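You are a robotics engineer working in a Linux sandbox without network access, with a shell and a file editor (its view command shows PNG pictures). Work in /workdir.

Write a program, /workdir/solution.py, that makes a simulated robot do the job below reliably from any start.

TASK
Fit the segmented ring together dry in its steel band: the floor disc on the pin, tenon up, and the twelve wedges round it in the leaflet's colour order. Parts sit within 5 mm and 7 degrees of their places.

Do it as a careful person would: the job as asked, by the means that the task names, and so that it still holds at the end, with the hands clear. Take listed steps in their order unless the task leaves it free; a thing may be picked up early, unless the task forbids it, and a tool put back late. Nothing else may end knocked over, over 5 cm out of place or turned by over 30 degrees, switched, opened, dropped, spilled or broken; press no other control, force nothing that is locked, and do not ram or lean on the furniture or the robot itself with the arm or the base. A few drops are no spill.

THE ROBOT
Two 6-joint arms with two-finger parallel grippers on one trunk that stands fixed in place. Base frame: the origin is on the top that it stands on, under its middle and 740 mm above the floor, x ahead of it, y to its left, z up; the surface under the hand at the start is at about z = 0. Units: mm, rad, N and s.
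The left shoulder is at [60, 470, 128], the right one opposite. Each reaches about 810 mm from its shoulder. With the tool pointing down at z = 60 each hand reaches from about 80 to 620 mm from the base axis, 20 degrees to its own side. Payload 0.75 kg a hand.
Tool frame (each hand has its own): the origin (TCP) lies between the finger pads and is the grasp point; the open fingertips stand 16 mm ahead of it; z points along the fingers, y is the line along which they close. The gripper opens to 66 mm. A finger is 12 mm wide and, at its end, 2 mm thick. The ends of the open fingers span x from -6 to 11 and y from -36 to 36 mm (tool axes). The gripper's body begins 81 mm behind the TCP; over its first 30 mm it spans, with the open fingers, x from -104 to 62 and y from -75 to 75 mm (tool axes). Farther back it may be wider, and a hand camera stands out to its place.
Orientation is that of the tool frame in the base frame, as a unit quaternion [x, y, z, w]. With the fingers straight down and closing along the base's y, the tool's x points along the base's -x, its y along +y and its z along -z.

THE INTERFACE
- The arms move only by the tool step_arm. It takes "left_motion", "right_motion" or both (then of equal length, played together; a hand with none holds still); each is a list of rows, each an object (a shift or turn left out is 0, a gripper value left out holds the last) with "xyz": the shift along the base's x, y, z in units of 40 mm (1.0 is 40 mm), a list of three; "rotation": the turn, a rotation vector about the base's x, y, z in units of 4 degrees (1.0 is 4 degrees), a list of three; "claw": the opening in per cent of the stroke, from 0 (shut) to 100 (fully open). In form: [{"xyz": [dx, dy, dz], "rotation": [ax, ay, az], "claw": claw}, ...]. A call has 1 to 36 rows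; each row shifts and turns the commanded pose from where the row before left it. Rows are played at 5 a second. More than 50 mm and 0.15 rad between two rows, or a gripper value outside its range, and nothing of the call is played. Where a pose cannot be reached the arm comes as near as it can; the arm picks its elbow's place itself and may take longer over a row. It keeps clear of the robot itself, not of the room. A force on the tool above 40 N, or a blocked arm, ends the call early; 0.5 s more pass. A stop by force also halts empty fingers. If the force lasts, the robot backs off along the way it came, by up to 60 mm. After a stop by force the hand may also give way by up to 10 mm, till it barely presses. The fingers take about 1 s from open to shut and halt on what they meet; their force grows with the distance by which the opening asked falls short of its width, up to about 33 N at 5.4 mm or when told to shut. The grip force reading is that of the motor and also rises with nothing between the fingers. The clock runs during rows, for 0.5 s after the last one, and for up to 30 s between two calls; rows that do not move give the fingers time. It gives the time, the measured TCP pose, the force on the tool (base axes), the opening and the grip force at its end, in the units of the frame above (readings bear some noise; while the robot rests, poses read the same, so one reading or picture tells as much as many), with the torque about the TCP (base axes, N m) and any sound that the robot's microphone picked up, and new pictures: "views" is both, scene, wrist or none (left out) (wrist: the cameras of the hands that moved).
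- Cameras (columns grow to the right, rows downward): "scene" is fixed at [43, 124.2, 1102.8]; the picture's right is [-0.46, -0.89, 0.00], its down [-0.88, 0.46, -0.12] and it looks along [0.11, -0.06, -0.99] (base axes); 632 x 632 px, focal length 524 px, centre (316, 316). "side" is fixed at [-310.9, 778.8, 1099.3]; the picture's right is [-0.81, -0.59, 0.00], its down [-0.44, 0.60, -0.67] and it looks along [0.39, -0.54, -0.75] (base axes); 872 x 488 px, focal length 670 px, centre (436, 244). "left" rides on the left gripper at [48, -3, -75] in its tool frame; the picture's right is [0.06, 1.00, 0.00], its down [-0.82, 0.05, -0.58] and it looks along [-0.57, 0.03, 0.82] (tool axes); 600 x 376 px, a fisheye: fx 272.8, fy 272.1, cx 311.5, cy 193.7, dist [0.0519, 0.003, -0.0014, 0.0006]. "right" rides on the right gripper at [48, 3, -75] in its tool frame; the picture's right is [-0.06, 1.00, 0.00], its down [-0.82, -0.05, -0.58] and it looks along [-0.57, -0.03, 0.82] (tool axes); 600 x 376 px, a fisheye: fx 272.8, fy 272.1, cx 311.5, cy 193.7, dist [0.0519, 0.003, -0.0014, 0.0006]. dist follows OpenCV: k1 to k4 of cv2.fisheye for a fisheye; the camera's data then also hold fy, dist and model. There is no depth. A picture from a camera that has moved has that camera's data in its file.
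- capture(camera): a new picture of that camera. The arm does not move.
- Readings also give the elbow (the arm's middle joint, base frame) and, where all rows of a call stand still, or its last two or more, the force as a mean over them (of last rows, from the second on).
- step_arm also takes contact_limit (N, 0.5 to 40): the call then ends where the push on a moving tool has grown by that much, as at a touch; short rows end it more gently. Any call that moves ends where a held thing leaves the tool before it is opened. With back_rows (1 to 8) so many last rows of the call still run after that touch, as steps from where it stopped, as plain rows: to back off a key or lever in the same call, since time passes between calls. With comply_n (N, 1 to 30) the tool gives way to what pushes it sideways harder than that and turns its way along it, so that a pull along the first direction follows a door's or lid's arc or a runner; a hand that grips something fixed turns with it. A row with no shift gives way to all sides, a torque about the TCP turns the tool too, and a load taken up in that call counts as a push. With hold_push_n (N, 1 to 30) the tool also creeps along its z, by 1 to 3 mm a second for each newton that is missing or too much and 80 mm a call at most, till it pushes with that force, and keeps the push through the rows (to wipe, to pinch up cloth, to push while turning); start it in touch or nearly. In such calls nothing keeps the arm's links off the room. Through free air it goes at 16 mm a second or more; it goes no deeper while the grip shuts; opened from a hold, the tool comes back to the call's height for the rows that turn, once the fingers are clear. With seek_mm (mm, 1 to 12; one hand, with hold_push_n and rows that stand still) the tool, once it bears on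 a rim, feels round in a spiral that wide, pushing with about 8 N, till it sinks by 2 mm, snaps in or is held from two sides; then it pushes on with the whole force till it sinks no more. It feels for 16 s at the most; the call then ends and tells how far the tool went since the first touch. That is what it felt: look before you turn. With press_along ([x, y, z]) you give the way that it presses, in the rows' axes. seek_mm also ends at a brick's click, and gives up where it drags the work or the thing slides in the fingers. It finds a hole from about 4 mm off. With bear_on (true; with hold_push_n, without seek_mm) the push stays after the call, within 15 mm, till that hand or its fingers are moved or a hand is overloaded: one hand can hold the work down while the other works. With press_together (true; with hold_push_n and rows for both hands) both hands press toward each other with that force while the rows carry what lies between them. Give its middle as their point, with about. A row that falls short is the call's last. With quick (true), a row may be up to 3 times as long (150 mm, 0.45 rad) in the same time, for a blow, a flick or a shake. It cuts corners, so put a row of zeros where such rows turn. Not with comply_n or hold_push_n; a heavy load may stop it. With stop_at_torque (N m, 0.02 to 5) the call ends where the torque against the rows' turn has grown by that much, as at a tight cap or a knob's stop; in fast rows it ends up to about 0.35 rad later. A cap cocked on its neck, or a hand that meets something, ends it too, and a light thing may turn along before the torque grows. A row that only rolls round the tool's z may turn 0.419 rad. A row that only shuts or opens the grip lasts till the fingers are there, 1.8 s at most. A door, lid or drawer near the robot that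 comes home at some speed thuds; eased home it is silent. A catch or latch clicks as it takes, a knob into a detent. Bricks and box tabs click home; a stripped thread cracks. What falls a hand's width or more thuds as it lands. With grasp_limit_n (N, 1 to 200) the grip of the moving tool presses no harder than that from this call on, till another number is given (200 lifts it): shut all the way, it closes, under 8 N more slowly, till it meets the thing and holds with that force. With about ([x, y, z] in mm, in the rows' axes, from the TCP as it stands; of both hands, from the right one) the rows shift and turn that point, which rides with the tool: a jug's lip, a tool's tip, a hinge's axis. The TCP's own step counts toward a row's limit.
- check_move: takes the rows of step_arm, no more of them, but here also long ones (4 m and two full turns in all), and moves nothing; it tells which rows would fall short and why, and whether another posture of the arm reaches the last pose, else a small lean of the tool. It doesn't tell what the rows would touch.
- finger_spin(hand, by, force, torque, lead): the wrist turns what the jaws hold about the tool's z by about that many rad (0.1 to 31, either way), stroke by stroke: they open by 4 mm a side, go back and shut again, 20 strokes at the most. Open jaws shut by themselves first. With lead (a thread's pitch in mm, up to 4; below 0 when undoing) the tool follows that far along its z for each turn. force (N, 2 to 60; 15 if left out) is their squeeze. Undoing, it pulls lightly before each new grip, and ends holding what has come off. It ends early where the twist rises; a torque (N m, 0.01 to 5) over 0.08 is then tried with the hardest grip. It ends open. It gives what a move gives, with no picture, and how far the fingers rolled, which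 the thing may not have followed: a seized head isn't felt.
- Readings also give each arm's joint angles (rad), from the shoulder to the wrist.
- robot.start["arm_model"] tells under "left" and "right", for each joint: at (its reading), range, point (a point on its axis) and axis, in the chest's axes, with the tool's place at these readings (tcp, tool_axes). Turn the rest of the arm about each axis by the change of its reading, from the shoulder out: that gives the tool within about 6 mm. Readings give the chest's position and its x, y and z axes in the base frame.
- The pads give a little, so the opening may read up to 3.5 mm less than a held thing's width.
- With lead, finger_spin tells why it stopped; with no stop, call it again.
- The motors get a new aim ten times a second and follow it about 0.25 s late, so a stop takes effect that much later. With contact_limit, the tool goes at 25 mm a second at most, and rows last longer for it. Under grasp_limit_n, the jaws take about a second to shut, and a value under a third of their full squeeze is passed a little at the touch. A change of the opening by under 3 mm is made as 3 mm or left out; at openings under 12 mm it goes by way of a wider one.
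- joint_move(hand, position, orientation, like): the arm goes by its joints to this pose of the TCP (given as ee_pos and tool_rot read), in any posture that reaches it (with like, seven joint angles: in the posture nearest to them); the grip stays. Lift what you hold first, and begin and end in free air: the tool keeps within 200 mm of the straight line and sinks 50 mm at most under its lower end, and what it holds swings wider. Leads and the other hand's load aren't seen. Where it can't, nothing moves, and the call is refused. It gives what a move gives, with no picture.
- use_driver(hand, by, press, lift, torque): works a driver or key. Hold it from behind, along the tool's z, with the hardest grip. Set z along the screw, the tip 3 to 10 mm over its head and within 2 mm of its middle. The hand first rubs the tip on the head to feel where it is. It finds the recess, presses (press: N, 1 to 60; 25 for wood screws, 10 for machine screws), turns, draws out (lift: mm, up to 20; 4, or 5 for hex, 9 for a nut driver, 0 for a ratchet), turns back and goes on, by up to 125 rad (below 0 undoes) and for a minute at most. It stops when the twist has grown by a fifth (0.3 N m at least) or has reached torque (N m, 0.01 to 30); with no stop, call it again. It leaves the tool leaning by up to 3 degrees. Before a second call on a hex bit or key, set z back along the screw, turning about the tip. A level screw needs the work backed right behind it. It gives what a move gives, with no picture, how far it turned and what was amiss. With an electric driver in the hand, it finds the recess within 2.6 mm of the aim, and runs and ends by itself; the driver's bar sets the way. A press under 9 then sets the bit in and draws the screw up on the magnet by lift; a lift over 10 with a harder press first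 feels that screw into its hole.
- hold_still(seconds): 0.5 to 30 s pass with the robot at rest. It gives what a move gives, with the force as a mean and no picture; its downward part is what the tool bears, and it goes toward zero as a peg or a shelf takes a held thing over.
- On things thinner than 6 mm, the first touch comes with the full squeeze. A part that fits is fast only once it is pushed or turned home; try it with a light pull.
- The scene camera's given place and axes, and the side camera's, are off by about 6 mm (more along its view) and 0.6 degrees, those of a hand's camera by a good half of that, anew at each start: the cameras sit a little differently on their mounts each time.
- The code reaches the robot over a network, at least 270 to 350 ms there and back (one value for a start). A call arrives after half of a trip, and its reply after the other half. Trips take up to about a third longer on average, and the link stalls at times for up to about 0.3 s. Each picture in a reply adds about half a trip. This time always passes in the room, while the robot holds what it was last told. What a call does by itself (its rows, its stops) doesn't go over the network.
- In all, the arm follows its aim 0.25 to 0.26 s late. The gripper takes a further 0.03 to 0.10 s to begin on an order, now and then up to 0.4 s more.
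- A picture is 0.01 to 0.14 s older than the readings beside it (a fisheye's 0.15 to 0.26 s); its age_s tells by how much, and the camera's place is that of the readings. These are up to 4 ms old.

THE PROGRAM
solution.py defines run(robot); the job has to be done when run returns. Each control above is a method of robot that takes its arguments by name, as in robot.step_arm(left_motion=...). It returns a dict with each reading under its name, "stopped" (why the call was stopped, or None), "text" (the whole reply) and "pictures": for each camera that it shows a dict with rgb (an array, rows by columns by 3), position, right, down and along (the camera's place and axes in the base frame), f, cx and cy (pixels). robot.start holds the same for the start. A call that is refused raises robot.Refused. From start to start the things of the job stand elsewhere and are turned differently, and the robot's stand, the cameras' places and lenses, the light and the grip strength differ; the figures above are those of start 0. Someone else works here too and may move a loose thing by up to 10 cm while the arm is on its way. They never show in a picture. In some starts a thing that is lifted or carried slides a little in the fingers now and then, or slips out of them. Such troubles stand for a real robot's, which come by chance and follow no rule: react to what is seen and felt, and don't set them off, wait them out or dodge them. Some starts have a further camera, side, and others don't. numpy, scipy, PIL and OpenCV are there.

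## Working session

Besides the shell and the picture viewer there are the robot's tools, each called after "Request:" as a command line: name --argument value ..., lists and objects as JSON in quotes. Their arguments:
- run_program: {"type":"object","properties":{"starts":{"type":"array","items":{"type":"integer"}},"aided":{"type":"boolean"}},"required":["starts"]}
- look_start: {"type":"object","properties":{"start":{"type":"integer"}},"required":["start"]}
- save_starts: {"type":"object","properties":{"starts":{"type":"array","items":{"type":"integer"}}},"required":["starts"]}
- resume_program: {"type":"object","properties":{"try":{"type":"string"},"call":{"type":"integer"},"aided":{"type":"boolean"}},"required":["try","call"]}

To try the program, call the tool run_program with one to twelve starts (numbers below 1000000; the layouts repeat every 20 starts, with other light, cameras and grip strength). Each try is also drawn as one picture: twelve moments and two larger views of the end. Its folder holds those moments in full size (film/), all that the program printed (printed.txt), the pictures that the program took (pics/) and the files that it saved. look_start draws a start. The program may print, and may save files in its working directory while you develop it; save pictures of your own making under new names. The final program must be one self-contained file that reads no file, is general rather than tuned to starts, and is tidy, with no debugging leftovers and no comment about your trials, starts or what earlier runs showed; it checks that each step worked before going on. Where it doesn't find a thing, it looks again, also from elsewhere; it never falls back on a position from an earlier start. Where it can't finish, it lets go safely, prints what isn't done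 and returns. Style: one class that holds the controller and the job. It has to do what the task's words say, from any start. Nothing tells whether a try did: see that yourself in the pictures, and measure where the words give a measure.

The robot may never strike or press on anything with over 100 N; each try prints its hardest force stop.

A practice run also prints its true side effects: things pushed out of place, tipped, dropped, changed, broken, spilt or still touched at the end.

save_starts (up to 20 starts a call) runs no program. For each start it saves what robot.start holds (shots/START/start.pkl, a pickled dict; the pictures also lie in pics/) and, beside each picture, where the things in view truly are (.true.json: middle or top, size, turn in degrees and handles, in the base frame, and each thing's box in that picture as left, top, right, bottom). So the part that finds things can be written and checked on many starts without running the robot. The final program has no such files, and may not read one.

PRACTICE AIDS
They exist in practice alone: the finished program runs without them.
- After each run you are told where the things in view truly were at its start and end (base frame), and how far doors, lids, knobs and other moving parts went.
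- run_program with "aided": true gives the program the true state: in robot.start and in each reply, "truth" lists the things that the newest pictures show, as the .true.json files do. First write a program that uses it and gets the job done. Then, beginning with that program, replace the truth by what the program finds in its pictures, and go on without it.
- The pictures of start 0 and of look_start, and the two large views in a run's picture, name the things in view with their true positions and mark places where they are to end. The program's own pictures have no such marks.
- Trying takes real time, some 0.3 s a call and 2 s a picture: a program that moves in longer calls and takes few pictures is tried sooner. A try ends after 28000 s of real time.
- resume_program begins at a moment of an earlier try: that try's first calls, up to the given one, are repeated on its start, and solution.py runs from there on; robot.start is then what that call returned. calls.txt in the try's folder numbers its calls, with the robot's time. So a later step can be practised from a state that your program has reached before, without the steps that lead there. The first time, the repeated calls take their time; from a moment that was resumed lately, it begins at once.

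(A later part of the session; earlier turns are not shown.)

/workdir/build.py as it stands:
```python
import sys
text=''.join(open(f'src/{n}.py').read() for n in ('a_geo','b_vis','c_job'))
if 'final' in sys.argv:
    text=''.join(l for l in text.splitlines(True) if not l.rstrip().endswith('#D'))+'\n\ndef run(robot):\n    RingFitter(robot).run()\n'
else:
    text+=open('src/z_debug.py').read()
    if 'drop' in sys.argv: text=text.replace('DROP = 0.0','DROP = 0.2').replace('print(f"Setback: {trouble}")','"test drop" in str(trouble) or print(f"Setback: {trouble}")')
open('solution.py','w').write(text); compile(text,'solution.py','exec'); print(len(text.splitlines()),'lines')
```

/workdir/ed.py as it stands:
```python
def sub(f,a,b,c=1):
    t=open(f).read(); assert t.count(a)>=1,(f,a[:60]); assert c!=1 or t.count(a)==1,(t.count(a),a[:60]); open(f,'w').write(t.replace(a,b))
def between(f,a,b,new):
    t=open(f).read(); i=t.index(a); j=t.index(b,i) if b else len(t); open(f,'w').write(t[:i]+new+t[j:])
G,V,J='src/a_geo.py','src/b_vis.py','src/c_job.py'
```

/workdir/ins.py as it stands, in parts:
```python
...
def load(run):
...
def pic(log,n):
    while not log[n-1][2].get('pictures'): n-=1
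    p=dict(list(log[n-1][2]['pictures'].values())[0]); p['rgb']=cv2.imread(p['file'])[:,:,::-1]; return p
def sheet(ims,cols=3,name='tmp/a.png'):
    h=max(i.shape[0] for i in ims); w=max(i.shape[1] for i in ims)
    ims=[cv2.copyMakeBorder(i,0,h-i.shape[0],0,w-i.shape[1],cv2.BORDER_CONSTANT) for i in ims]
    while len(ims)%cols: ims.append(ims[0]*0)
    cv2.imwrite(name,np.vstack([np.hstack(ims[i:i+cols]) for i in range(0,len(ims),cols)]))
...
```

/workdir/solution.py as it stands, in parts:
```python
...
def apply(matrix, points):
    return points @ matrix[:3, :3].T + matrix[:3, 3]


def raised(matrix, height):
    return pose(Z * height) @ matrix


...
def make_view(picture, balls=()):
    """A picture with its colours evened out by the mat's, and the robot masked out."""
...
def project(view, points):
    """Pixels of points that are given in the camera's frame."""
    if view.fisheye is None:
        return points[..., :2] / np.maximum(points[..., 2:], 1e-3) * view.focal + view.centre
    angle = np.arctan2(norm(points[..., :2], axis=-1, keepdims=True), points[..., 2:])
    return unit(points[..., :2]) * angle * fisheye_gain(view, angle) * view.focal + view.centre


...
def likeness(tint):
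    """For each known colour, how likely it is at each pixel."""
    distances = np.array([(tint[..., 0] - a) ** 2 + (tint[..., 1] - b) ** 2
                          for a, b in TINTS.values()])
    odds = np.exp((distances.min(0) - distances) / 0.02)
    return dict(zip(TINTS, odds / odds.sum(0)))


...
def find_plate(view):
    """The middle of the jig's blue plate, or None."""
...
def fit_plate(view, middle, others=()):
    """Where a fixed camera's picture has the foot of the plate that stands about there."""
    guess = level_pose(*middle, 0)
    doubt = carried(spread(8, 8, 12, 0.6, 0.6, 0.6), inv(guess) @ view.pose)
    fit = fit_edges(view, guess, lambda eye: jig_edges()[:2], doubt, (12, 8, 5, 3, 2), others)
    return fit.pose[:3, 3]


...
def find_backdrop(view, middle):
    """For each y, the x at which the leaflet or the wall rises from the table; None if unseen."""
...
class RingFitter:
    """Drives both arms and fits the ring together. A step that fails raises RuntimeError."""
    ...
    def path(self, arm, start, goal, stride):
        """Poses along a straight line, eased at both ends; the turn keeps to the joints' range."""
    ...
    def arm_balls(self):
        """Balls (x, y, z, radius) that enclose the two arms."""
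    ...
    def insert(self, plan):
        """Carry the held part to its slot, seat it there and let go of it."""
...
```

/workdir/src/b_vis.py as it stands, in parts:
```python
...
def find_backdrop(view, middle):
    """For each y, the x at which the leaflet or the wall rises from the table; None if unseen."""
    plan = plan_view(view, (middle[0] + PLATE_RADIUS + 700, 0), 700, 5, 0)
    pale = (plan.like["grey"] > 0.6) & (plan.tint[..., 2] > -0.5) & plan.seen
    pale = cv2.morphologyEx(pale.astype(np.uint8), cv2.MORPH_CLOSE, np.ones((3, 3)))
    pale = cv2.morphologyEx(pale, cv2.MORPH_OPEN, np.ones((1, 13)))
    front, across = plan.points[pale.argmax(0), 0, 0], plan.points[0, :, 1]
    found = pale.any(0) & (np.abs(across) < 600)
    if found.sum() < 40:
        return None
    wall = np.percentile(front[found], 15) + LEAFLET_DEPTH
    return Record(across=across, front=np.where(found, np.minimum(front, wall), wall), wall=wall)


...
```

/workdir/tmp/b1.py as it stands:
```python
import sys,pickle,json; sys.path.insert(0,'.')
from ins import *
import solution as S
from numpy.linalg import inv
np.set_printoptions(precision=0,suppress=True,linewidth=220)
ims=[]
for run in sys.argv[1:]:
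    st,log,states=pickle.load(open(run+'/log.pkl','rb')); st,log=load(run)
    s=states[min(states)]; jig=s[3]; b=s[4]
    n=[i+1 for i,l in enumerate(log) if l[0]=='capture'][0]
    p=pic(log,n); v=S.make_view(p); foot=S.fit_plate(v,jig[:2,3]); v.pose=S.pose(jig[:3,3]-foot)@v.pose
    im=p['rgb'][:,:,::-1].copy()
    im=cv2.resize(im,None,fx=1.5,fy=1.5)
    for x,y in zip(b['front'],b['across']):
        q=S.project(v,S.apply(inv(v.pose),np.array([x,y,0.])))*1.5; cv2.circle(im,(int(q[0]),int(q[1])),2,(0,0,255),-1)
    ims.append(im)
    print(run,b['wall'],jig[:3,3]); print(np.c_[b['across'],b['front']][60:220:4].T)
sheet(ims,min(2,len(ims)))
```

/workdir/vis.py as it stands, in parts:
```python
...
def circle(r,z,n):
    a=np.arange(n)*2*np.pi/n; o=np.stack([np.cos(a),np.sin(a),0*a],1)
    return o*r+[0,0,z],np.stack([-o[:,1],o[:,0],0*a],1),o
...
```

```bash
cd /workdir && python3 tmp/b3.py | grep '<<<'; python3 tmp/b1.py runs/011_start1 2>&1 | tail -3; python3 - <<'EOF'
import sys; sys.path.insert(0,'.')
from ins import *
import solution as S
from numpy.linalg import inv
run='runs/011_start1'
st,log=load(run)
n=[k+1 for k,l in enumerate(log) if l[0]=='capture'][0]
r=[l[2] for l in log[:n] if 'left_elbow' in l[2]]
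class R: start=st
J=S.RingFitter(R); J.reply=r[-1] if r else st
p=pic(log,n); v=S.make_view(p,J.arm_balls()); m=S.find_plate(v); *m,h=S.fit_plate(v,m); v.pose=S.raised(v.pose,-h); b=S.find_backdrop(v,m)
im=p['rgb'][:,:,::-1].copy(); im[v.dark>0]=im[v.dark>0]//2+np.uint8([100,0,100])
for x,y in zip(b.front,b.across):
    q=S.project(v,S.apply(inv(v.pose),np.array([x,y,0.]))); cv2.circle(im,(int(q[0]),int(q[1])),1,(0,0,255),-1)
cv2.imwrite('tmp/a.png',cv2.resize(im,None,fx=1.5,fy=1.5))
EOF
```

```text
runs/011_start1 foot [-96. -93.   6.] ends -148.0 212.0 wall 99 <<<
    st,log,states=pickle.load(open(run+'/log.pkl','rb')); st,log=load(run)
    ^^^^^^^^^^^^^
ValueError: not enough values to unpack (expected 3, got 2)
```

View /workdir/tmp/a.png

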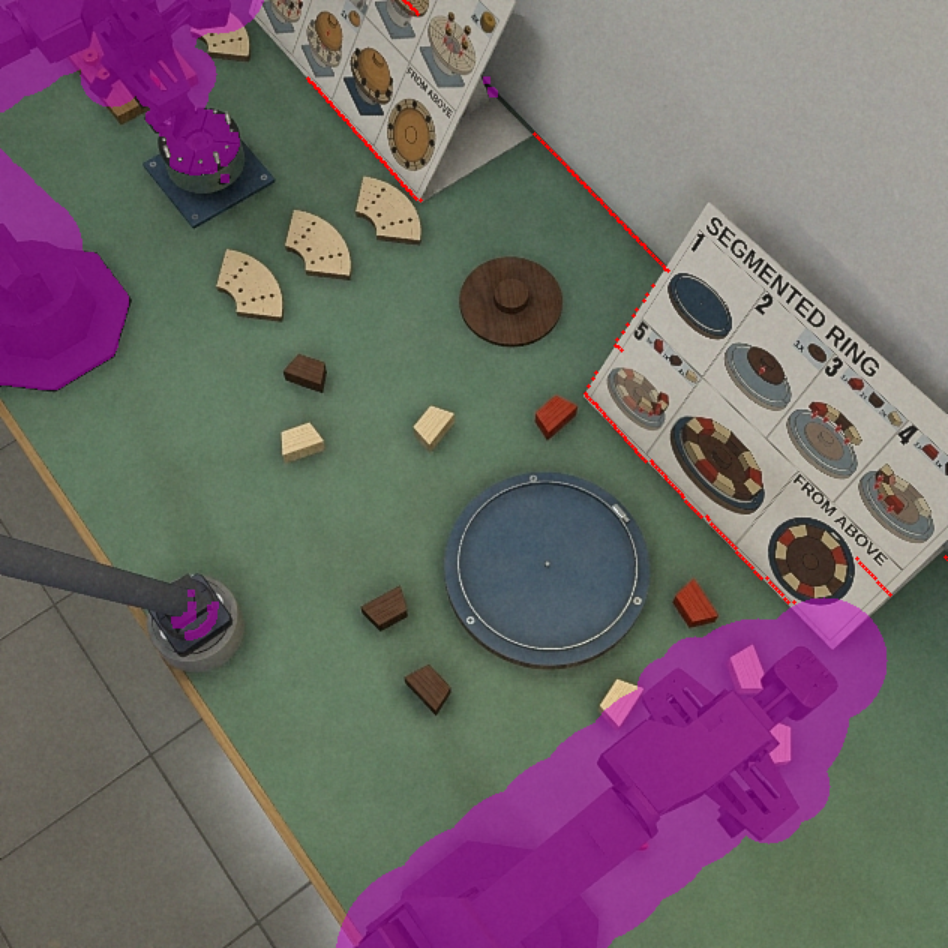

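```bash
cd /workdir && cat > tmp/e.py <<'EOF'
from ed import *
sub(V,'''np.ones((1, 13)))
''','''np.ones((1, 13)))
    # Paper that runs behind an arm is taken to go on there.
    for _ in range(25):
        pale = cv2.dilate(pale, np.ones((1, 3))) & (pale | ~plan.seen)
''')
EOF
PYTHONPATH=. python3 tmp/e.py && python3 build.py && python3 tmp/b3.py | cut -c6-
```

```text
1815 lines
e': 'leaflet', 'centre': [641.0, -81.0, 133.0], 'size': [420.0, 193.0, 265.0], 'yaw': -92.0, 'tilt': 0, 'foot_top_z': [0.0, 265.0], 'box': [19, 197, 279, 450]}
010_start10 foot [-95. -92. -90.] ends -211.0 214.0 wall 100 
010_start4 foot [-95. -95. -90.] ends -209.0 211.0 wall 100 
011_start0 foot [-94. -91. -87.] ends -215.0 210.0 wall 101 
011_start1 foot [-96. -94. -91.] ends -273.0 212.0 wall 99 <<<
011_start2 foot [-93. -93. -93.] ends -212.0 208.0 wall 102 
011_start3 foot [-94. -91. -89.] ends -214.0 211.0 wall 103 
011_start5 foot [-93. -93. -93.] ends -212.0 208.0 wall 102 
011_start6 foot [-96. -93. -91.] ends -209.0 216.0 wall 101 
012_start11 foot [-95. -93. -90.] ends -207.0 213.0 wall 98 
012_start13 foot [-92. -92. -92.] ends -209.0 216.0 wall 103 
012_start6 foot [-96. -93. -91.] ends -209.0 216.0 wall 101 
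012_start7 foot [-92. -92. -92.] ends -213.0 212.0 wall 103 
012_start8 foot [-96. -93. -89.] ends -214.0 211.0 wall 103 
012_start9 foot [-98. -93. -89.] ends -208.0 217.0 wall 104 
014_start14 foot [-99. -96. -92.] ends -207.0 218.0 wall 99 
014_start15 foot [-92. -92. -92.] ends -208.0 212.0 wall 103 
014_start16 foot [-94. -89. -89.] ends -213.0 207.0 wall 106 
014_start17 foot [-96. -91. -91.] ends -216.0 209.0 wall 104 
014_start18 foot [-96. -93. -90.] ends -208.0 217.0 wall 102 
014_start19 foot [-96. -96. -91.] ends -214.0 211.0 wall 99 
014_start8 foot [-96. -93. -89.] ends -214.0 211.0 wall 103 
014_start9 foot [-98. -93. -89.] ends -208.0 217.0 wall 104 
018_start103 foot [-95. -93. -90.] ends -213.0 217.0 wall 103 
018_start109 foot [-98. -94. -89.] ends -204.0 221.0 wall 99 
018_start114 foot [-99. -96. -93.] ends -209.0 216.0 wall 99 
018_start121 foot [-98. -94. -90.] ends -217.0 208.0 wall 99 
018_start122 foot [-93. -93. -93.] ends -211.0 214.0 wall 102 
018_start127 foot [-92. -92. -87.] ends -206.0 219.0 wall 103 
018_start138 foot [-97. -95. -91.] ends -213.0 212.0 wall 102 
018_start140 foot [-96. -92. -88.] ends -203.0 222.0 wall 101 
018_start141 foot [-96. -92. -89.] ends -211.0 214.0 wall 94 
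018_start146 foot [-98. -94. -91.] ends -218.0 212.0 wall 101 
018_start149 foot [-98. -94. -89.] ends -204.0 221.0 wall 99 
018_start17 foot [-96. -91. -91.] ends -216.0 209.0 wall 104 
```

Request:
run_program --starts '[149,1,29,49,41,24,25,28,30,33,35,39]' --aided false

```text
start 149: the program ran to its end; ended at 598 s after 233 calls; force stops 0; side effects: none; picture: runs/019_start149/film.png
truly, at the start (base frame, mm): walnut floor disc middle [485.0, 238.0, 12.0], turned 108.0 degrees; maple wedge middle [182.0, -59.0, 12.0], turned -115.0 degrees; padauk wedge middle [314.0, -182.0, 12.0], turned 10.0 degrees; walnut wedge middle [379.0, -317.0, 12.0], turned 78.0 degrees; maple wedge middle [202.0, -164.0, 12.0], turned -144.0 degrees; padauk wedge middle [277.0, -328.0, 12.0], turned -90.0 degrees; walnut wedge middle [401.0, -225.0, 12.0], turned 2.0 degrees; maple wedge middle [485.0, -202.0, 12.0], turned -37.0 degrees; maple wedge middle [604.0, -345.0, 12.0], turned -111.0 degrees; walnut wedge middle [289.0, 133.0, 12.0], turned 120.0 degrees; maple wedge middle [330.0, 277.0, 12.0], turned 47.0 degrees; maple wedge middle [417.0, 109.0, 12.0], turned -37.0 degrees; padauk wedge middle [182.0, 214.0, 12.0], turned -51.0 degrees; leaflet middle [641.0, -81.0, 133.0], turned -92.0 degrees; small plywood quarter middle [291.0, 500.0, 6.0], turned -90.0 degrees; small plywood quarter middle [396.0, 500.0, 6.0], turned -90.0 degrees
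truly, at the end (base frame, mm): walnut floor disc middle [358.0, -30.0, 30.0], turned 108.0 degrees; maple wedge middle [398.0, -101.0, 30.0], turned -150.0 degrees; padauk wedge middle [287.0, -71.0, 30.0], turned 120.0 degrees; walnut wedge middle [358.0, -112.0, 30.0], turned 180.0 degrees; maple wedge middle [277.0, -30.0, 30.0], turned 90.0 degrees; padauk wedge middle [429.0, -72.0, 30.0], turned -120.0 degrees; walnut wedge middle [286.0, 11.0, 30.0], turned 60.0 degrees; maple wedge middle [317.0, -101.0, 30.0], turned 150.0 degrees; maple wedge middle [440.0, -31.0, 30.0], turned -91.0 degrees; walnut wedge middle [431.0, 10.0, 30.0], turned -61.0 degrees; maple wedge middle [400.0, 40.0, 30.0], turned -31.0 degrees; maple wedge middle [316.0, 41.0, 30.0], turned 30.0 degrees; padauk wedge middle [358.0, 52.0, 30.0], turned 0.0 degrees; small plywood quarter middle [291.0, 500.0, 6.0], turned -90.0 degrees; small plywood quarter middle [396.0, 500.0, 6.0], turned -90.0 degrees; small plywood quarter middle [501.0, 490.0, 6.0], turned -90.0 degrees
The ring is fitted.
placed 13 drops 0 cpu 24

start 1: the program ran to its end; ended at 694 s after 266 calls; force stops 0; side effects: none; picture: runs/019_start1/film.png
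truly, at the start (base frame, mm): walnut floor disc middle [549.0, 133.0, 12.0], turned 60.0 degrees; maple wedge middle [323.0, -351.0, 12.0], turned -162.0 degrees; padauk wedge middle [235.0, -461.0, 12.0], turned 143.0 degrees; walnut wedge middle [181.0, -112.0, 12.0], turned -7.0 degrees; maple wedge middle [458.0, -410.0, 12.0], turned -111.0 degrees; padauk wedge middle [462.0, -317.0, 12.0], turned -98.0 degrees; walnut wedge middle [167.0, -213.0, 12.0], turned 96.0 degrees; maple wedge middle [357.0, -458.0, 12.0], turned 114.0 degrees; maple wedge middle [427.0, -488.0, 12.0], turned 47.0 degrees; walnut wedge middle [281.0, 198.0, 12.0], turned 122.0 degrees; maple wedge middle [359.0, 45.0, 12.0], turned -162.0 degrees; maple wedge middle [220.0, 124.0, 12.0], turned 165.0 degrees; padauk wedge middle [487.0, -32.0, 12.0], turned -173.0 degrees; small plywood quarter middle [291.0, 350.0, 6.0], turned -90.0 degrees; leaflet middle [641.0, -235.0, 133.0], turned -87.0 degrees; small plywood quarter middle [396.0, 350.0, 6.0], turned -90.0 degrees
truly, at the end (base frame, mm): walnut floor disc middle [358.0, -180.0, 30.0], turned -61.0 degrees; maple wedge middle [277.0, -179.0, 30.0], turned 90.0 degrees; padauk wedge middle [287.0, -220.0, 30.0], turned 119.0 degrees; walnut wedge middle [287.0, -138.0, 30.0], turned 60.0 degrees; maple wedge middle [317.0, -108.0, 30.0], turned 30.0 degrees; padauk wedge middle [358.0, -97.0, 30.0], turned 0.0 degrees; walnut wedge middle [429.0, -138.0, 30.0], turned -59.0 degrees; maple wedge middle [399.0, -251.0, 30.0], turned -150.0 degrees; maple wedge middle [316.0, -250.0, 30.0], turned 149.0 degrees; walnut wedge middle [357.0, -262.0, 30.0], turned 179.0 degrees; maple wedge middle [441.0, -178.0, 30.0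], turned -89.0 degrees; maple wedge middle [399.0, -108.0, 30.0], turned -29.0 degrees; padauk wedge middle [430.0, -219.0, 30.0], turned -119.0 degrees; small plywood quarter middle [291.0, 350.0, 6.0], turned -90.0 degrees; small plywood quarter middle [396.0, 350.0, 6.0], turned -90.0 degrees; small plywood quarter middle [501.0, 340.0, 6.0], turned -90.0 degrees
The ring is fitted.
placed 13 drops 0 cpu 26

start 29: the program ran to its end; ended at 609 s after 231 calls; force stops 0; side effects: none; picture: runs/019_start29/film.png
truly, at the start (base frame, mm): walnut floor disc middle [485.0, 238.0, 12.0], turned 108.0 degrees; maple wedge middle [182.0, -59.0, 12.0], turned -115.0 degrees; padauk wedge middle [314.0, -182.0, 12.0], turned 10.0 degrees; walnut wedge middle [379.0, -317.0, 12.0], turned 78.0 degrees; maple wedge middle [202.0, -164.0, 12.0], turned -144.0 degrees; padauk wedge middle [277.0, -328.0, 12.0], turned -90.0 degrees; walnut wedge middle [401.0, -225.0, 12.0], turned 2.0 degrees; maple wedge middle [485.0, -202.0, 12.0], turned -37.0 degrees; maple wedge middle [604.0, -345.0, 12.0], turned -111.0 degrees; walnut wedge middle [289.0, 133.0, 12.0], turned 120.0 degrees; maple wedge middle [330.0, 277.0, 12.0], turned 47.0 degrees; maple wedge middle [417.0, 109.0, 12.0], turned -37.0 degrees; padauk wedge middle [182.0, 214.0, 12.0], turned -51.0 degrees; leaflet middle [641.0, -81.0, 133.0], turned -92.0 degrees; small plywood quarter middle [291.0, 500.0, 6.0], turned -90.0 degrees; small plywood quarter middle [396.0, 500.0, 6.0], turned -90.0 degrees
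truly, at the end (base frame, mm): walnut floor disc middle [358.0, -30.0, 30.0], turned 167.0 degrees; maple wedge middle [316.0, -100.0, 30.0], turned 149.0 degrees; padauk wedge middle [287.0, -69.0, 30.0], turned 120.0 degrees; walnut wedge middle [287.0, 12.0, 30.0], turned 60.0 degrees; maple wedge middle [276.0, -29.0, 30.0], turned 90.0 degrees; padauk wedge middle [429.0, -72.0, 30.0], turned -121.0 degrees; walnut wedge middle [357.0, -112.0, 30.0], turned 179.0 degrees; maple wedge middle [398.0, -101.0, 30.0], turned -150.0 degrees; maple wedge middle [440.0, -29.0, 30.0], turned -90.0 degrees; walnut wedge middle [429.0, 11.0, 30.0], turned -60.0 degrees; maple wedge middle [399.0, 41.0, 30.0], turned -30.0 degrees; maple wedge middle [318.0, 41.0, 30.0], turned 30.0 degrees; padauk wedge middle [358.0, 53.0, 30.0], turned 0.0 degrees; small plywood quarter middle [291.0, 500.0, 6.0], turned -90.0 degrees; small plywood quarter middle [396.0, 500.0, 6.0], turned -90.0 degrees; small plywood quarter middle [501.0, 490.0, 6.0], turned -90.0 degrees
The ring is fitted.
placed 13 drops 0 cpu 22

start 49: the program ran to its end; ended at 604 s after 231 calls; force stops 0; side effects: none; picture: runs/019_start49/film.png
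truly, at the start (base frame, mm): walnut floor disc middle [485.0, 238.0, 12.0], turned 108.0 degrees; maple wedge middle [182.0, -59.0, 12.0], turned -115.0 degrees; padauk wedge middle [314.0, -182.0, 12.0], turned 10.0 degrees; walnut wedge middle [379.0, -317.0, 12.0], turned 78.0 degrees; maple wedge middle [202.0, -164.0, 12.0], turned -144.0 degrees; padauk wedge middle [277.0, -328.0, 12.0], turned -90.0 degrees; walnut wedge middle [401.0, -225.0, 12.0], turned 2.0 degrees; maple wedge middle [485.0, -202.0, 12.0], turned -37.0 degrees; maple wedge middle [604.0, -345.0, 12.0], turned -111.0 degrees; walnut wedge middle [289.0, 133.0, 12.0], turned 120.0 degrees; maple wedge middle [330.0, 277.0, 12.0], turned 47.0 degrees; maple wedge middle [417.0, 109.0, 12.0], turned -37.0 degrees; padauk wedge middle [182.0, 214.0, 12.0], turned -51.0 degrees; leaflet middle [641.0, -81.0, 133.0], turned -92.0 degrees; small plywood quarter middle [291.0, 500.0, 6.0], turned -90.0 degrees; small plywood quarter middle [396.0, 500.0, 6.0], turned -90.0 degrees
truly, at the end (base frame, mm): walnut floor disc middle [358.0, -30.0, 30.0], turned 167.0 degrees; maple wedge middle [398.0, -102.0, 30.0], turned -150.0 degrees; padauk wedge middle [429.0, -72.0, 30.0], turned -120.0 degrees; walnut wedge middle [286.0, 11.0, 30.0], turned 60.0 degrees; maple wedge middle [277.0, -30.0, 30.0], turned 90.0 degrees; padauk wedge middle [287.0, -71.0, 30.0], turned 120.0 degrees; walnut wedge middle [357.0, -113.0, 30.0], turned -180.0 degrees; maple wedge middle [317.0, -101.0, 30.0], turned 150.0 degrees; maple wedge middle [440.0, -31.0, 30.0], turned -90.0 degrees; walnut wedge middle [430.0, 10.0, 30.0], turned -60.0 degrees; maple wedge middle [400.0, 40.0, 30.0], turned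 -30.0 degrees; maple wedge middle [316.0, 40.0, 30.0], turned 30.0 degrees; padauk wedge middle [357.0, 52.0, 30.0], turned 0.0 degrees; small plywood quarter middle [291.0, 500.0, 6.0], turned -90.0 degrees; small plywood quarter middle [396.0, 500.0, 6.0], turned -90.0 degrees; small plywood quarter middle [501.0, 490.0, 6.0], turned -90.0 degrees
The ring is fitted.
placed 13 drops 0 cpu 23

start 41: the program ran to its end; ended at 752 s after 292 calls; force stops 0; side effects: none; picture: runs/019_start41/film.png
truly, at the start (base frame, mm): walnut floor disc middle [549.0, 133.0, 12.0], turned 60.0 degrees; maple wedge middle [323.0, -351.0, 12.0], turned -162.0 degrees; padauk wedge middle [235.0, -461.0, 12.0], turned 143.0 degrees; walnut wedge middle [181.0, -112.0, 12.0], turned -7.0 degrees; maple wedge middle [458.0, -410.0, 12.0], turned -111.0 degrees; padauk wedge middle [462.0, -317.0, 12.0], turned -98.0 degrees; walnut wedge middle [167.0, -213.0, 12.0], turned 96.0 degrees; maple wedge middle [357.0, -458.0, 12.0], turned 114.0 degrees; maple wedge middle [427.0, -488.0, 12.0], turned 47.0 degrees; walnut wedge middle [281.0, 198.0, 12.0], turned 122.0 degrees; maple wedge middle [359.0, 45.0, 12.0], turned -162.0 degrees; maple wedge middle [220.0, 124.0, 12.0], turned 165.0 degrees; padauk wedge middle [487.0, -32.0, 12.0], turned -173.0 degrees; small plywood quarter middle [291.0, 350.0, 6.0], turned -90.0 degrees; leaflet middle [641.0, -235.0, 133.0], turned -87.0 degrees; small plywood quarter middle [396.0, 350.0, 6.0], turned -90.0 degrees
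truly, at the end (base frame, mm): walnut floor disc middle [358.0, -180.0, 30.0], turned 180.0 degrees; maple wedge middle [276.0, -179.0, 30.0], turned 90.0 degrees; padauk wedge middle [287.0, -220.0, 30.0], turned 119.0 degrees; walnut wedge middle [357.0, -262.0, 30.0], turned 179.0 degrees; maple wedge middle [317.0, -108.0, 30.0], turned 30.0 degrees; padauk wedge middle [358.0, -97.0, 30.0], turned 0.0 degrees; walnut wedge middle [429.0, -138.0, 30.0], turned -59.0 degrees; maple wedge middle [398.0, -250.0, 30.0], turned -150.0 degrees; maple wedge middle [316.0, -250.0, 30.0], turned 149.0 degrees; walnut wedge middle [287.0, -138.0, 30.0], turned 60.0 degrees; maple wedge middle [441.0, -179.0, 30.0], turned -89.0 degrees; maple wedge middle [399.0, -108.0, 30.0], turned -30.0 degrees; padauk wedge middle [429.0, -220.0, 30.0], turned -120.0 degrees; small plywood quarter middle [291.0, 350.0, 6.0], turned -90.0 degrees; small plywood quarter middle [396.0, 350.0, 6.0], turned -90.0 degrees; small plywood quarter middle [501.0, 340.0, 6.0], turned -90.0 degrees
Setback: the maple part does not sit in its place
The ring is fitted.
placed 13 drops 0 cpu 35

start 24: the program ran to its end; ended at 653 s after 253 calls; force stops 0; side effects: none; picture: runs/019_start24/film.png
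truly, at the start (base frame, mm): walnut floor disc middle [510.0, 340.0, 12.0], turned -53.0 degrees; maple wedge middle [370.0, -233.0, 12.0], turned -18.0 degrees; padauk wedge middle [239.0, -186.0, 12.0], turned -56.0 degrees; walnut wedge middle [273.0, -108.0, 12.0], turned -108.0 degrees; maple wedge middle [448.0, -87.0, 12.0], turned -157.0 degrees; padauk wedge middle [507.0, 45.0, 12.0], turned 95.0 degrees; walnut wedge middle [346.0, -100.0, 12.0], turned -30.0 degrees; maple wedge middle [439.0, -320.0, 12.0], turned -94.0 degrees; maple wedge middle [273.0, -255.0, 12.0], turned -15.0 degrees; walnut wedge middle [97.0, 244.0, 12.0], turned -115.0 degrees; maple wedge middle [232.0, 236.0, 12.0], turned 9.0 degrees; maple wedge middle [163.0, 20.0, 12.0], turned 64.0 degrees; padauk wedge middle [308.0, 261.0, 12.0], turned -14.0 degrees; leaflet middle [651.0, 3.0, 133.0], turned -90.0 degrees; small plywood quarter middle [291.0, 600.0, 6.0], turned -90.0 degrees; small plywood quarter middle [396.0, 600.0, 6.0], turned -90.0 degrees
truly, at the end (base frame, mm): walnut floor disc middle [358.0, 70.0, 30.0], turned -53.0 degrees; maple wedge middle [399.0, -1.0, 30.0], turned -150.0 degrees; padauk wedge middle [287.0, 31.0, 30.0], turned 119.0 degrees; walnut wedge middle [287.0, 113.0, 30.0], turned 60.0 degrees; maple wedge middle [440.0, 70.0, 30.0], turned -90.0 degrees; padauk wedge middle [359.0, 152.0, 30.0], turned 0.0 degrees; walnut wedge middle [356.0, -13.0, 30.0], turned 179.0 degrees; maple wedge middle [316.0, 0.0, 30.0], turned 149.0 degrees; maple wedge middle [276.0, 72.0, 30.0], turned 90.0 degrees; walnut wedge middle [429.0, 111.0, 30.0], turned -60.0 degrees; maple wedge middle [318.0, 142.0, 30.0], turned 30.0 degrees;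 maple wedge middle [400.0, 141.0, 30.0], turned -30.0 degrees; padauk wedge middle [429.0, 28.0, 30.0], turned -120.0 degrees; small plywood quarter middle [291.0, 600.0, 6.0], turned -90.0 degrees; small plywood quarter middle [396.0, 600.0, 6.0], turned -90.0 degrees; t-nut board middle [338.0, -665.0, 9.0], turned -90.0 degrees
Setback: the jig does not show in the hand's picture
The ring is fitted.
placed 13 drops 0 cpu 24

start 25: the program ran to its end; ended at 584 s after 232 calls; force stops 0; side effects: none; picture: runs/019_start25/film.png
truly, at the start (base frame, mm): walnut floor disc middle [378.0, 338.0, 12.0], turned 167.0 degrees; maple wedge middle [154.0, 93.0, 12.0], turned -158.0 degrees; padauk wedge middle [277.0, -158.0, 12.0], turned 146.0 degrees; walnut wedge middle [425.0, -198.0, 12.0], turned 109.0 degrees; maple wedge middle [257.0, -310.0, 12.0], turned -27.0 degrees; padauk wedge middle [139.0, -281.0, 12.0], turned -136.0 degrees; walnut wedge middle [143.0, -26.0, 12.0], turned 62.0 degrees; maple wedge middle [458.0, -103.0, 12.0], turned 96.0 degrees; maple wedge middle [304.0, -228.0, 12.0], turned -3.0 degrees; walnut wedge middle [345.0, 185.0, 12.0], turned 46.0 degrees; maple wedge middle [178.0, 348.0, 12.0], turned 106.0 degrees; maple wedge middle [28.0, 107.0, 12.0], turned 157.0 degrees; padauk wedge middle [251.0, 326.0, 12.0], turned 44.0 degrees; leaflet middle [593.0, -40.0, 133.0], turned -90.0 degrees; small plywood quarter middle [346.0, 550.0, 6.0], turned -90.0 degrees; small plywood quarter middle [241.0, 550.0, 6.0], turned -90.0 degrees
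truly, at the end (base frame, mm): walnut floor disc middle [308.0, 20.0, 30.0], turned 16.0 degrees; maple wedge middle [268.0, 91.0, 30.0], turned 30.0 degrees; padauk wedge middle [237.0, -20.0, 30.0], turned 120.0 degrees; walnut wedge middle [307.0, -62.0, 30.0], turned 180.0 degrees; maple wedge middle [266.0, -50.0, 30.0], turned 150.0 degrees; padauk wedge middle [378.0, -21.0, 30.0], turned -120.0 degrees; walnut wedge middle [379.0, 61.0, 30.0], turned -60.0 degrees; maple wedge middle [226.0, 21.0, 30.0], turned 90.0 degrees; maple wedge middle [347.0, -52.0, 30.0], turned -150.0 degrees; walnut wedge middle [237.0, 62.0, 30.0], turned 60.0 degrees; maple wedge middle [390.0, 20.0, 30.0], turned -90.0 degrees; maple wedge middle [349.0, 90.0, 30.0], turned -30.0 degrees; padauk wedge middle [308.0, 102.0, 30.0], turned 0.0 degrees; small plywood quarter middle [241.0, 550.0, 6.0], turned -90.0 degrees; small plywood quarter middle [346.0, 550.0, 6.0], turned -90.0 degrees; small plywood quarter middle [451.0, 540.0, 6.0], turned -90.0 degrees
The ring is fitted.
placed 13 drops 0 cpu 25

start 28: the program ran to its end; ended at 634 s after 255 calls; force stops 0; side effects: none; picture: runs/019_start28/film.png
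truly, at the start (base frame, mm): walnut floor disc middle [275.0, 274.0, 12.0], turned -110.0 degrees; maple wedge middle [99.0, -196.0, 12.0], turned -27.0 degrees; padauk wedge middle [202.0, -107.0, 12.0], turned 177.0 degrees; walnut wedge middle [195.0, -245.0, 12.0], turned 27.0 degrees; maple wedge middle [434.0, 8.0, 12.0], turned -169.0 degrees; padauk wedge middle [309.0, -162.0, 12.0], turned 35.0 degrees; walnut wedge middle [395.0, -129.0, 12.0], turned 30.0 degrees; maple wedge middle [408.0, -260.0, 12.0], turned 126.0 degrees; maple wedge middle [411.0, -60.0, 12.0], turned -18.0 degrees; walnut wedge middle [126.0, 187.0, 12.0], turned 61.0 degrees; maple wedge middle [188.0, 412.0, 12.0], turned -104.0 degrees; maple wedge middle [415.0, 352.0, 12.0], turned 62.0 degrees; padauk wedge middle [554.0, 322.0, 12.0], turned -95.0 degrees; leaflet middle [588.0, 5.0, 133.0], turned -89.0 degrees; small plywood quarter middle [346.0, 600.0, 6.0], turned -90.0 degrees; small plywood quarter middle [451.0, 590.0, 6.0], turned -90.0 degrees
truly, at the end (base frame, mm): walnut floor disc middle [308.0, 70.0, 30.0], turned -20.0 degrees; maple wedge middle [226.0, 71.0, 30.0], turned 90.0 degrees; padauk wedge middle [379.0, 29.0, 30.0], turned -120.0 degrees; walnut wedge middle [237.0, 112.0, 30.0], turned 60.0 degrees; maple wedge middle [349.0, 142.0, 30.0], turned -29.0 degrees; padauk wedge middle [236.0, 30.0, 30.0], turned 120.0 degrees; walnut wedge middle [306.0, -12.0, 30.0], turned 180.0 degrees; maple wedge middle [265.0, -1.0, 30.0], turned 150.0 degrees; maple wedge middle [267.0, 142.0, 30.0], turned 30.0 degrees; walnut wedge middle [379.0, 112.0, 30.0], turned -59.0 degrees; maple wedge middle [348.0, -2.0, 30.0], turned -150.0 degrees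; maple wedge middle [391.0, 72.0, 30.0], turned -89.0 degrees; padauk wedge middle [308.0, 152.0, 30.0], turned 1.0 degrees; small plywood quarter middle [346.0, 600.0, 6.0], turned -90.0 degrees; small plywood quarter middle [241.0, 600.0, 6.0], turned -90.0 degrees; t-nut board middle [288.0, -665.0, 9.0], turned -90.0 degrees
The ring is fitted.
placed 13 drops 0 cpu 25

start 30: the program ran to its end; ended at 609 s after 233 calls; force stops 0; side effects: none; picture: runs/019_start30/film.png
truly, at the start (base frame, mm): walnut floor disc middle [493.0, 258.0, 12.0], turned 63.0 degrees; maple wedge middle [162.0, 104.0, 12.0], turned 113.0 degrees; padauk wedge middle [144.0, 19.0, 12.0], turned -157.0 degrees; walnut wedge middle [405.0, -216.0, 12.0], turned 107.0 degrees; maple wedge middle [308.0, -246.0, 12.0], turned -112.0 degrees; padauk wedge middle [116.0, -125.0, 12.0], turned 100.0 degrees; walnut wedge middle [213.0, -233.0, 12.0], turned -157.0 degrees; maple wedge middle [429.0, -419.0, 12.0], turned 158.0 degrees; maple wedge middle [270.0, -432.0, 12.0], turned 117.0 degrees; walnut wedge middle [114.0, 201.0, 12.0], turned 108.0 degrees; maple wedge middle [281.0, 242.0, 12.0], turned -152.0 degrees; maple wedge middle [257.0, 378.0, 12.0], turned 126.0 degrees; padauk wedge middle [421.0, 112.0, 12.0], turned 43.0 degrees; leaflet middle [584.0, -69.0, 133.0], turned -89.0 degrees; small plywood quarter middle [346.0, 500.0, 6.0], turned -90.0 degrees
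truly, at the end (base frame, mm): walnut floor disc middle [308.0, -30.0, 30.0], turned 93.0 degrees; maple wedge middle [226.0, -28.0, 30.0], turned 90.0 degrees; padauk wedge middle [236.0, -70.0, 30.0], turned 120.0 degrees; walnut wedge middle [379.0, 12.0, 30.0], turned -60.0 degrees; maple wedge middle [349.0, -102.0, 30.0], turned -150.0 degrees; padauk wedge middle [380.0, -70.0, 30.0], turned -120.0 degrees; walnut wedge middle [306.0, -111.0, 30.0], turned 179.0 degrees; maple wedge middle [390.0, -29.0, 30.0], turned -90.0 degrees; maple wedge middle [266.0, -100.0, 30.0], turned 149.0 degrees; walnut wedge middle [237.0, 12.0, 30.0], turned 59.0 degrees; maple wedge middle [349.0, 41.0, 30.0], turned -30.0 degrees; maple wedge middle [267.0, 42.0, 30.0], turned 29.0 degrees; padauk wedge middle [308.0, 52.0, 30.0], turned 0.0 degrees; small plywood quarter middle [241.0, 500.0, 6.0], turned -90.0 degrees; small plywood quarter middle [346.0, 500.0, 6.0], turned -90.0 degrees; small plywood quarter middle [451.0, 490.0, 6.0], turned -90.0 degrees
The ring is fitted.
placed 13 drops 0 cpu 27

start 33: the program ran to its end; ended at 629 s after 242 calls; force stops 0; side effects: none; picture: runs/019_start33/film.png
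truly, at the start (base frame, mm): walnut floor disc middle [478.0, 290.0, 12.0], turned -79.0 degrees; maple wedge middle [319.0, -212.0, 12.0], turned 38.0 degrees; padauk wedge middle [463.0, -186.0, 12.0], turned -68.0 degrees; walnut wedge middle [200.0, -163.0, 12.0], turned 150.0 degrees; maple wedge middle [479.0, -396.0, 12.0], turned 96.0 degrees; padauk wedge middle [388.0, -154.0, 12.0], turned -96.0 degrees; walnut wedge middle [405.0, -254.0, 12.0], turned -87.0 degrees; maple wedge middle [461.0, -106.0, 12.0], turned -92.0 degrees; maple wedge middle [238.0, -389.0, 12.0], turned 73.0 degrees; walnut wedge middle [402.0, 89.0, 12.0], turned 100.0 degrees; maple wedge middle [221.0, 121.0, 12.0], turned -156.0 degrees; maple wedge middle [224.0, 302.0, 12.0], turned -37.0 degrees; padauk wedge middle [427.0, 171.0, 12.0], turned 166.0 degrees; leaflet middle [603.0, -134.0, 133.0], turned -90.0 degrees; small plywood quarter middle [346.0, 500.0, 6.0], turned -90.0 degrees; small plywood quarter middle [451.0, 490.0, 6.0], turned -90.0 degrees
truly, at the end (base frame, mm): walnut floor disc middle [308.0, -30.0, 30.0], turned 162.0 degrees; maple wedge middle [226.0, -30.0, 30.0], turned 90.0 degrees; padauk wedge middle [379.0, -73.0, 30.0], turned -121.0 degrees; walnut wedge middle [308.0, -112.0, 30.0], turned 180.0 degrees; maple wedge middle [349.0, -102.0, 30.0], turned -151.0 degrees; padauk wedge middle [237.0, -71.0, 30.0], turned 120.0 degrees; walnut wedge middle [236.0, 11.0, 30.0], turned 61.0 degrees; maple wedge middle [267.0, -101.0, 30.0], turned 150.0 degrees; maple wedge middle [391.0, -32.0, 30.0], turned -91.0 degrees; walnut wedge middle [381.0, 9.0, 30.0], turned -61.0 degrees; maple wedge middle [267.0, 40.0, 30.0], turned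 30.0 degrees; maple wedge middle [350.0, 39.0, 30.0], turned -30.0 degrees; padauk wedge middle [308.0, 52.0, 30.0], turned 0.0 degrees; small plywood quarter middle [241.0, 500.0, 6.0], turned -90.0 degrees; small plywood quarter middle [346.0, 500.0, 6.0], turned -90.0 degrees; small plywood quarter middle [451.0, 490.0, 6.0], turned -90.0 degrees
The ring is fitted.
placed 13 drops 0 cpu 26

start 35: the program ran to its end; ended at 640 s after 239 calls; force stops 0; side effects: none; picture: runs/019_start35/film.png
truly, at the start (base frame, mm): walnut floor disc middle [485.0, 236.0, 12.0], turned 171.0 degrees; maple wedge middle [341.0, -204.0, 12.0], turned -82.0 degrees; padauk wedge middle [229.0, -207.0, 12.0], turned -13.0 degrees; walnut wedge middle [153.0, -20.0, 12.0], turned -114.0 degrees; maple wedge middle [364.0, -275.0, 12.0], turned 80.0 degrees; padauk wedge middle [493.0, -179.0, 12.0], turned -116.0 degrees; walnut wedge middle [482.0, -278.0, 12.0], turned -116.0 degrees; maple wedge middle [508.0, -373.0, 12.0], turned 137.0 degrees; maple wedge middle [224.0, -399.0, 12.0], turned -91.0 degrees; walnut wedge middle [267.0, 287.0, 12.0], turned -40.0 degrees; maple wedge middle [215.0, 216.0, 12.0], turned 157.0 degrees; maple wedge middle [360.0, 164.0, 12.0], turned -170.0 degrees; padauk wedge middle [493.0, 88.0, 12.0], turned -177.0 degrees; small plywood quarter middle [291.0, 500.0, 6.0], turned -90.0 degrees; small plywood quarter middle [396.0, 500.0, 6.0], turned -90.0 degrees; small plywood quarter middle [501.0, 490.0, 6.0], turned -90.0 degrees
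truly, at the end (base frame, mm): walnut floor disc middle [358.0, -30.0, 30.0], turned -129.0 degrees; maple wedge middle [275.0, -29.0, 30.0], turned 90.0 degrees; padauk wedge middle [429.0, -70.0, 30.0], turned -120.0 degrees; walnut wedge middle [429.0, 12.0, 30.0], turned -59.0 degrees; maple wedge middle [440.0, -28.0, 30.0], turned -90.0 degrees; padauk wedge middle [286.0, -70.0, 30.0], turned 120.0 degrees; walnut wedge middle [357.0, -113.0, 30.0], turned 179.0 degrees; maple wedge middle [399.0, -101.0, 30.0], turned -150.0 degrees; maple wedge middle [317.0, -99.0, 30.0], turned 150.0 degrees; walnut wedge middle [287.0, 12.0, 30.0], turned 60.0 degrees; maple wedge middle [399.0, 42.0, 30.0], turned -29.0 degrees; maple wedge middle [317.0, 41.0, 30.0], turned 30.0 degrees; padauk wedge middle [358.0, 53.0, 30.0], turned 0.0 degrees; small plywood quarter middle [291.0, 500.0, 6.0], turned -90.0 degrees; small plywood quarter middle [396.0, 500.0, 6.0], turned -90.0 degrees; small plywood quarter middle [501.0, 490.0, 6.0], turned -90.0 degrees
The ring is fitted.
placed 13 drops 0 cpu 23

start 39: the program ran to its end; ended at 815 s after 312 calls; force stops 0; side effects: none; picture: runs/019_start39/film.png
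truly, at the start (base frame, mm): walnut floor disc middle [456.0, 397.0, 12.0], turned 24.0 degrees; maple wedge middle [507.0, -24.0, 12.0], turned -10.0 degrees; padauk wedge middle [437.0, -114.0, 12.0], turned -107.0 degrees; walnut wedge middle [594.0, -309.0, 12.0], turned 62.0 degrees; maple wedge middle [463.0, -190.0, 12.0], turned -119.0 degrees; padauk wedge middle [307.0, -105.0, 12.0], turned -6.0 degrees; walnut wedge middle [162.0, 16.0, 12.0], turned -94.0 degrees; maple wedge middle [351.0, -267.0, 12.0], turned 176.0 degrees; maple wedge middle [497.0, -319.0, 12.0], turned 176.0 degrees; walnut wedge middle [150.0, 196.0, 12.0], turned -127.0 degrees; maple wedge middle [287.0, 264.0, 12.0], turned -95.0 degrees; maple wedge middle [177.0, 373.0, 12.0], turned 29.0 degrees; padauk wedge middle [133.0, 116.0, 12.0], turned 62.0 degrees; leaflet middle [652.0, 17.0, 133.0], turned -90.0 degrees
truly, at the end (base frame, mm): walnut floor disc middle [358.0, 70.0, 30.0], turned 83.0 degrees; maple wedge middle [441.0, 70.0, 30.0], turned -90.0 degrees; padauk wedge middle [286.0, 31.0, 30.0], turned 119.0 degrees; walnut wedge middle [355.0, -13.0, 30.0], turned 179.0 degrees; maple wedge middle [314.0, 0.0, 30.0], turned 149.0 degrees; padauk wedge middle [430.0, 29.0, 30.0], turned -120.0 degrees; walnut wedge middle [429.0, 111.0, 30.0], turned -60.0 degrees; maple wedge middle [318.0, 142.0, 30.0], turned 29.0 degrees; maple wedge middle [277.0, 72.0, 30.0], turned 89.0 degrees; walnut wedge middle [288.0, 113.0, 30.0], turned 59.0 degrees; maple wedge middle [400.0, 141.0, 30.0], turned -31.0 degrees; maple wedge middle [399.0, 0.0, 30.0], turned -150.0 degrees; padauk wedge middle [359.0, 153.0, 30.0], turned -1.0 degrees; small plywood quarter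 middle [291.0, 600.0, 6.0], turned -90.0 degrees; small plywood quarter middle [396.0, 600.0, 6.0], turned -90.0 degrees; t-nut board middle [338.0, -665.0, 9.0], turned -90.0 degrees
Setback: the left arm stopped: stopped in row 10 (left hand): the held thing left the tool; the commanded pose is now the measured one
Setback: the left arm stopped: stopped in row 7 (left hand): the held thing left the tool; the commanded pose is now the measured one
Setback: the maple part does not sit in its place
The ring is fitted.
placed 13 drops 0 cpu 40
```

```bash
cd /workdir && for s in 41 24 39; do echo == $s; grep -v -E "review" runs/019_start$s/debug.txt | grep -B9 -A7 TROUBLE | cut -c1-130; done
```

```text
== 41
71 miss 61.0 [ 0.1  0.3  0.   0.   0.3 -0.2] [-1.0, -0.1, 1.9]
72  held 39 0.91 [-0.  -0.1 -0.2 -0.3 -0.   0.1]
72  jig 260 0.81 [ 0.1 -0.5  0.2 -0.1  0.1 -0. ]
72 miss 43.0 [-1.2 -0.1 -1.2 -0.4  0.3  0.2] [-0.7, -0.2, 1.2]
73  held 42 0.97 [-0.  -0.1 -0.2 -0.4 -0.   0. ]
73  jig 264 0.84 [ 0.2 -0.6  0.1  0.  -0.1 -0. ]
73 miss 30.0 [ 0.2  0.4 -0.3 -0.4 -0.2  0.3] [-1.2, -0.9, 4.6]
75  jig 329 0.91 [ 0.2 -0.2  0.7 -0.  -0.  -0. ]
75 SEAT 0 23 0.44 [0.6 2.1 0.  0.  0.  0.9]
75 TROUBLE the maple part does not sit in its place
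75 PLAN 0 0 right -1 0 () [ 425.  -182.4   46.8] [ 424.6 -184.1   46.8]
76  locate maple 0.73 80 0.94 [ 425.4 -180.1   29.7]
76 seen maple [ 425.4 -180.1   29.7] 0.5 0 45.8 0.09701034415969934
77  near 24 77 0.92 [-0.4  0.5 -0.1 -0.2  0.   0. ]
78  near 0 78 0.94 [ 0.6 -0.8 -1.2 -0.7  0.3 -0.1]
80 gripped 28.8
80  held 79 0.98 [-0.2 -0.5  1.  -0.1  0.   0. ]
== 24
55  held 65 0.81 [-0.  -0.7  0.2 -0.8  0.   0. ]
57  held 70 0.87 [-0.1  0.3 -0.3  0.5  0.1  0.2]
57  jig 168 0.71 [-0.2  0.   0.7  0.2  0.2  0. ]
58  held 73 0.91 [ 0.   0.1 -0.1  0.1  0.1  0.1]
58  jig 149 0.68 [-0.7 -0.   0.4  0.2  0.3  0.1]
58 miss 61.0 [ 0.6 -0.4  0.5 -0.  -0.1 -0.2] [-7.6, -7.8, -1.1]
59  held 71 0.89 [-0.   0.  -0.  -0.   0.2  0. ]
59  jig 82 0.49 [-0.4  0.2  0.2  0.1  0.   0.1]
59  jig 82 0.49 [-0.4  0.2  0.2  0.1  0.   0.1]
59 TROUBLE the jig does not show in the hand's picture
62  held 74 0.93 [ 0.1 -0.1  0.   0.  -0.1  0.2]
68  locate maple 0.82 88 1.0 [459.9 -80.3  12.4]
68 PLAN 0 0 right -1 32 () [460.1 -88.4  26.3] [440.   75.7  43.8]
69  locate maple 0.83 65 0.86 [459.8 -81.3  11.8]
69 seen maple [459.8 -81.3  11.8] 1.0 0 45.8 0.40872647341072127
70  near 24 58 1.0 [-0.6  0.5 -1.  -0.3 -0.3 -0.1]
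71  near 0 58 1.0 [-1.   0.1 -0.7 -0.1 -0.4  0.1]
== 39
35 seen disc [540.2 425.7  10.6] 37.7 0 60.0 0.11701863391958442
35 PLAN disc disc left 1 8 () [538.2 429.2  27.1] [362.1  68.4  46.3]
36  locate disc 0.79 86 1.0 [539.9 425.4  10.9]
36 seen disc [539.9 425.4  10.9] 0.6 0 60.0 0.1067635889958707
37  near 24 76 1.0 [ 0.   0.6  0.2 -0.3 -0.4 -0.1]
38  near 0 74 0.99 [-0.3 -0.2 -0.2  0.2  0.1  0.1]
41 gripped 42.7
41  held 5 0.07 [-0.  -0.5 -0.1  0.1 -0.   0. ]
41  held 72 1.0 [-0.   0.3 -6.6  0.2 -0.1  0. ]
44 TROUBLE the left arm stopped: stopped in row 10 (left hand): the held thing left the tool; the commanded pose is now the measur
46  locate disc 0.67 46 0.0 [430.8 186.3  10.2]
46  askew 0.67 90 0.72 [426.8 192.3  25.6] 14
46 PLAN disc disc left 1 -8 () [428.9 197.   42.1] [361.2  64.4  47. ]
48  locate disc 0.56 18 0.0 [425.5 189.3  12.1]
48  askew 0.72 95 0.9 [426.6 192.2  27.9] 14
48 seen disc [426.6 192.2  27.9] 2.3 1 60.0 0.08842712952987798
49  near 24 91 0.99 [-0.3 -0.4 -0.5 -0.  -0.2 -0.2]
50  near 0 83 0.99 [-0.5 -0.6  0.3 -0.1 -0.1 -0.1]
53 TROUBLE the left arm stopped: stopped in row 7 (left hand): the held thing left the tool; the commanded pose is now the measure
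55  locate disc 0.72 58 0.0 [429.2 185.6  15.2]
55  askew 0.76 101 0.9 [428.  194.2  26.7] 14
58 survey [('d', 430.0, 196.0, 0.86), ('w', 598.0, -315.0, 0.75), ('p', 138.0, 111.0, 0.73), ('w', 153.0, 190.0, 0.72), ('p', 442.
58 PLAN disc disc left 1 0 () [430.4 198.6  29. ] [359.6  64.4  46.8]
60  locate disc 0.58 37 0.0 [414.6 194.6   9.7]
60  askew 0.72 96 0.9 [428.9 194.2  26.7] 14
60 seen disc [428.9 194.2  26.7] 13.8 14 60.0 0.09776025244336632
--
203 miss 61.0 [-0.1  1.4  0.6  0.1  0.  -0.1] [4.3, 8.7, -0.2]
204  held 51 0.92 [-0.  -0.1  0.1 -0.1  0.  -0.1]
204  jig 182 0.89 [ 0.  -0.1 -0.1 -0.  -0.  -0. ]
204 miss 43.0 [ 0.5  0.6 -0.7 -0.1 -0.1 -0.1] [-3.6, -8.5, -1.5]
205  held 36 0.96 [ 0.  -0.   0.1 -0.  -0.  -0.1]
205  jig 173 0.87 [-0.1  0.2 -0.1 -0.   0.   0. ]
205 miss 30.0 [-0.9  0.9 -0.1  0.1  0.2 -0.4] [0.4, 2.0, 7.7]
207  jig 239 0.87 [ 0.3 -0.   0.2  0.  -0.1 -0. ]
207 SEAT 8 22 0.47 [-0.   0.2  0.   0.   0.  -0.2]
207 TROUBLE the maple part does not sit in its place
207 PLAN 8 8 left -1 0 () [319.9  -4.8  46.7] [319.   -5.3  46.8]
212  locate maple 0.73 62 0.93 [322.6  -6.5  31.1]
212 seen maple [322.6  -6.5  31.1] 1.5 0 45.8 0.13520477811913562
213  near 24 65 0.97 [-0.   0.4 -0.7  0.   0.1 -0.1]
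214  near 0 66 0.97 [ 0.2 -0.7 -0.3 -0.1  0.6  0.5]
216 gripped 28.8
216  held 75 0.93 [0.  0.2 1.  0.3 0.1 0. ]
```

```bash
cd /workdir && python3 - <<'EOF'
import sys; sys.path.insert(0,'.')
from ins import *
import solution as S
ims=[]
for run,n in (('41',75),('39',207),('24',59)):
    st,log=load('runs/019_start'+run); p=pic(log,n); v=S.make_view(p)
    ims.append(p['rgb'][:,:,::-1].copy())
    like=S.likeness(v.tint); im=np.zeros_like(v.rgb)
    for k,c in dict(table=(0,160,0),maple=(120,230,255),padauk=(0,0,255),walnut=(30,70,130),plate=(255,100,0),grey=(160,160,160)).items(): im+=like[k][...,None]*np.float32(c)
    im[v.dark>0]=0; ims.append(im.astype(np.uint8))
sheet(ims,2)
EOF
```

```text
(no output)
```

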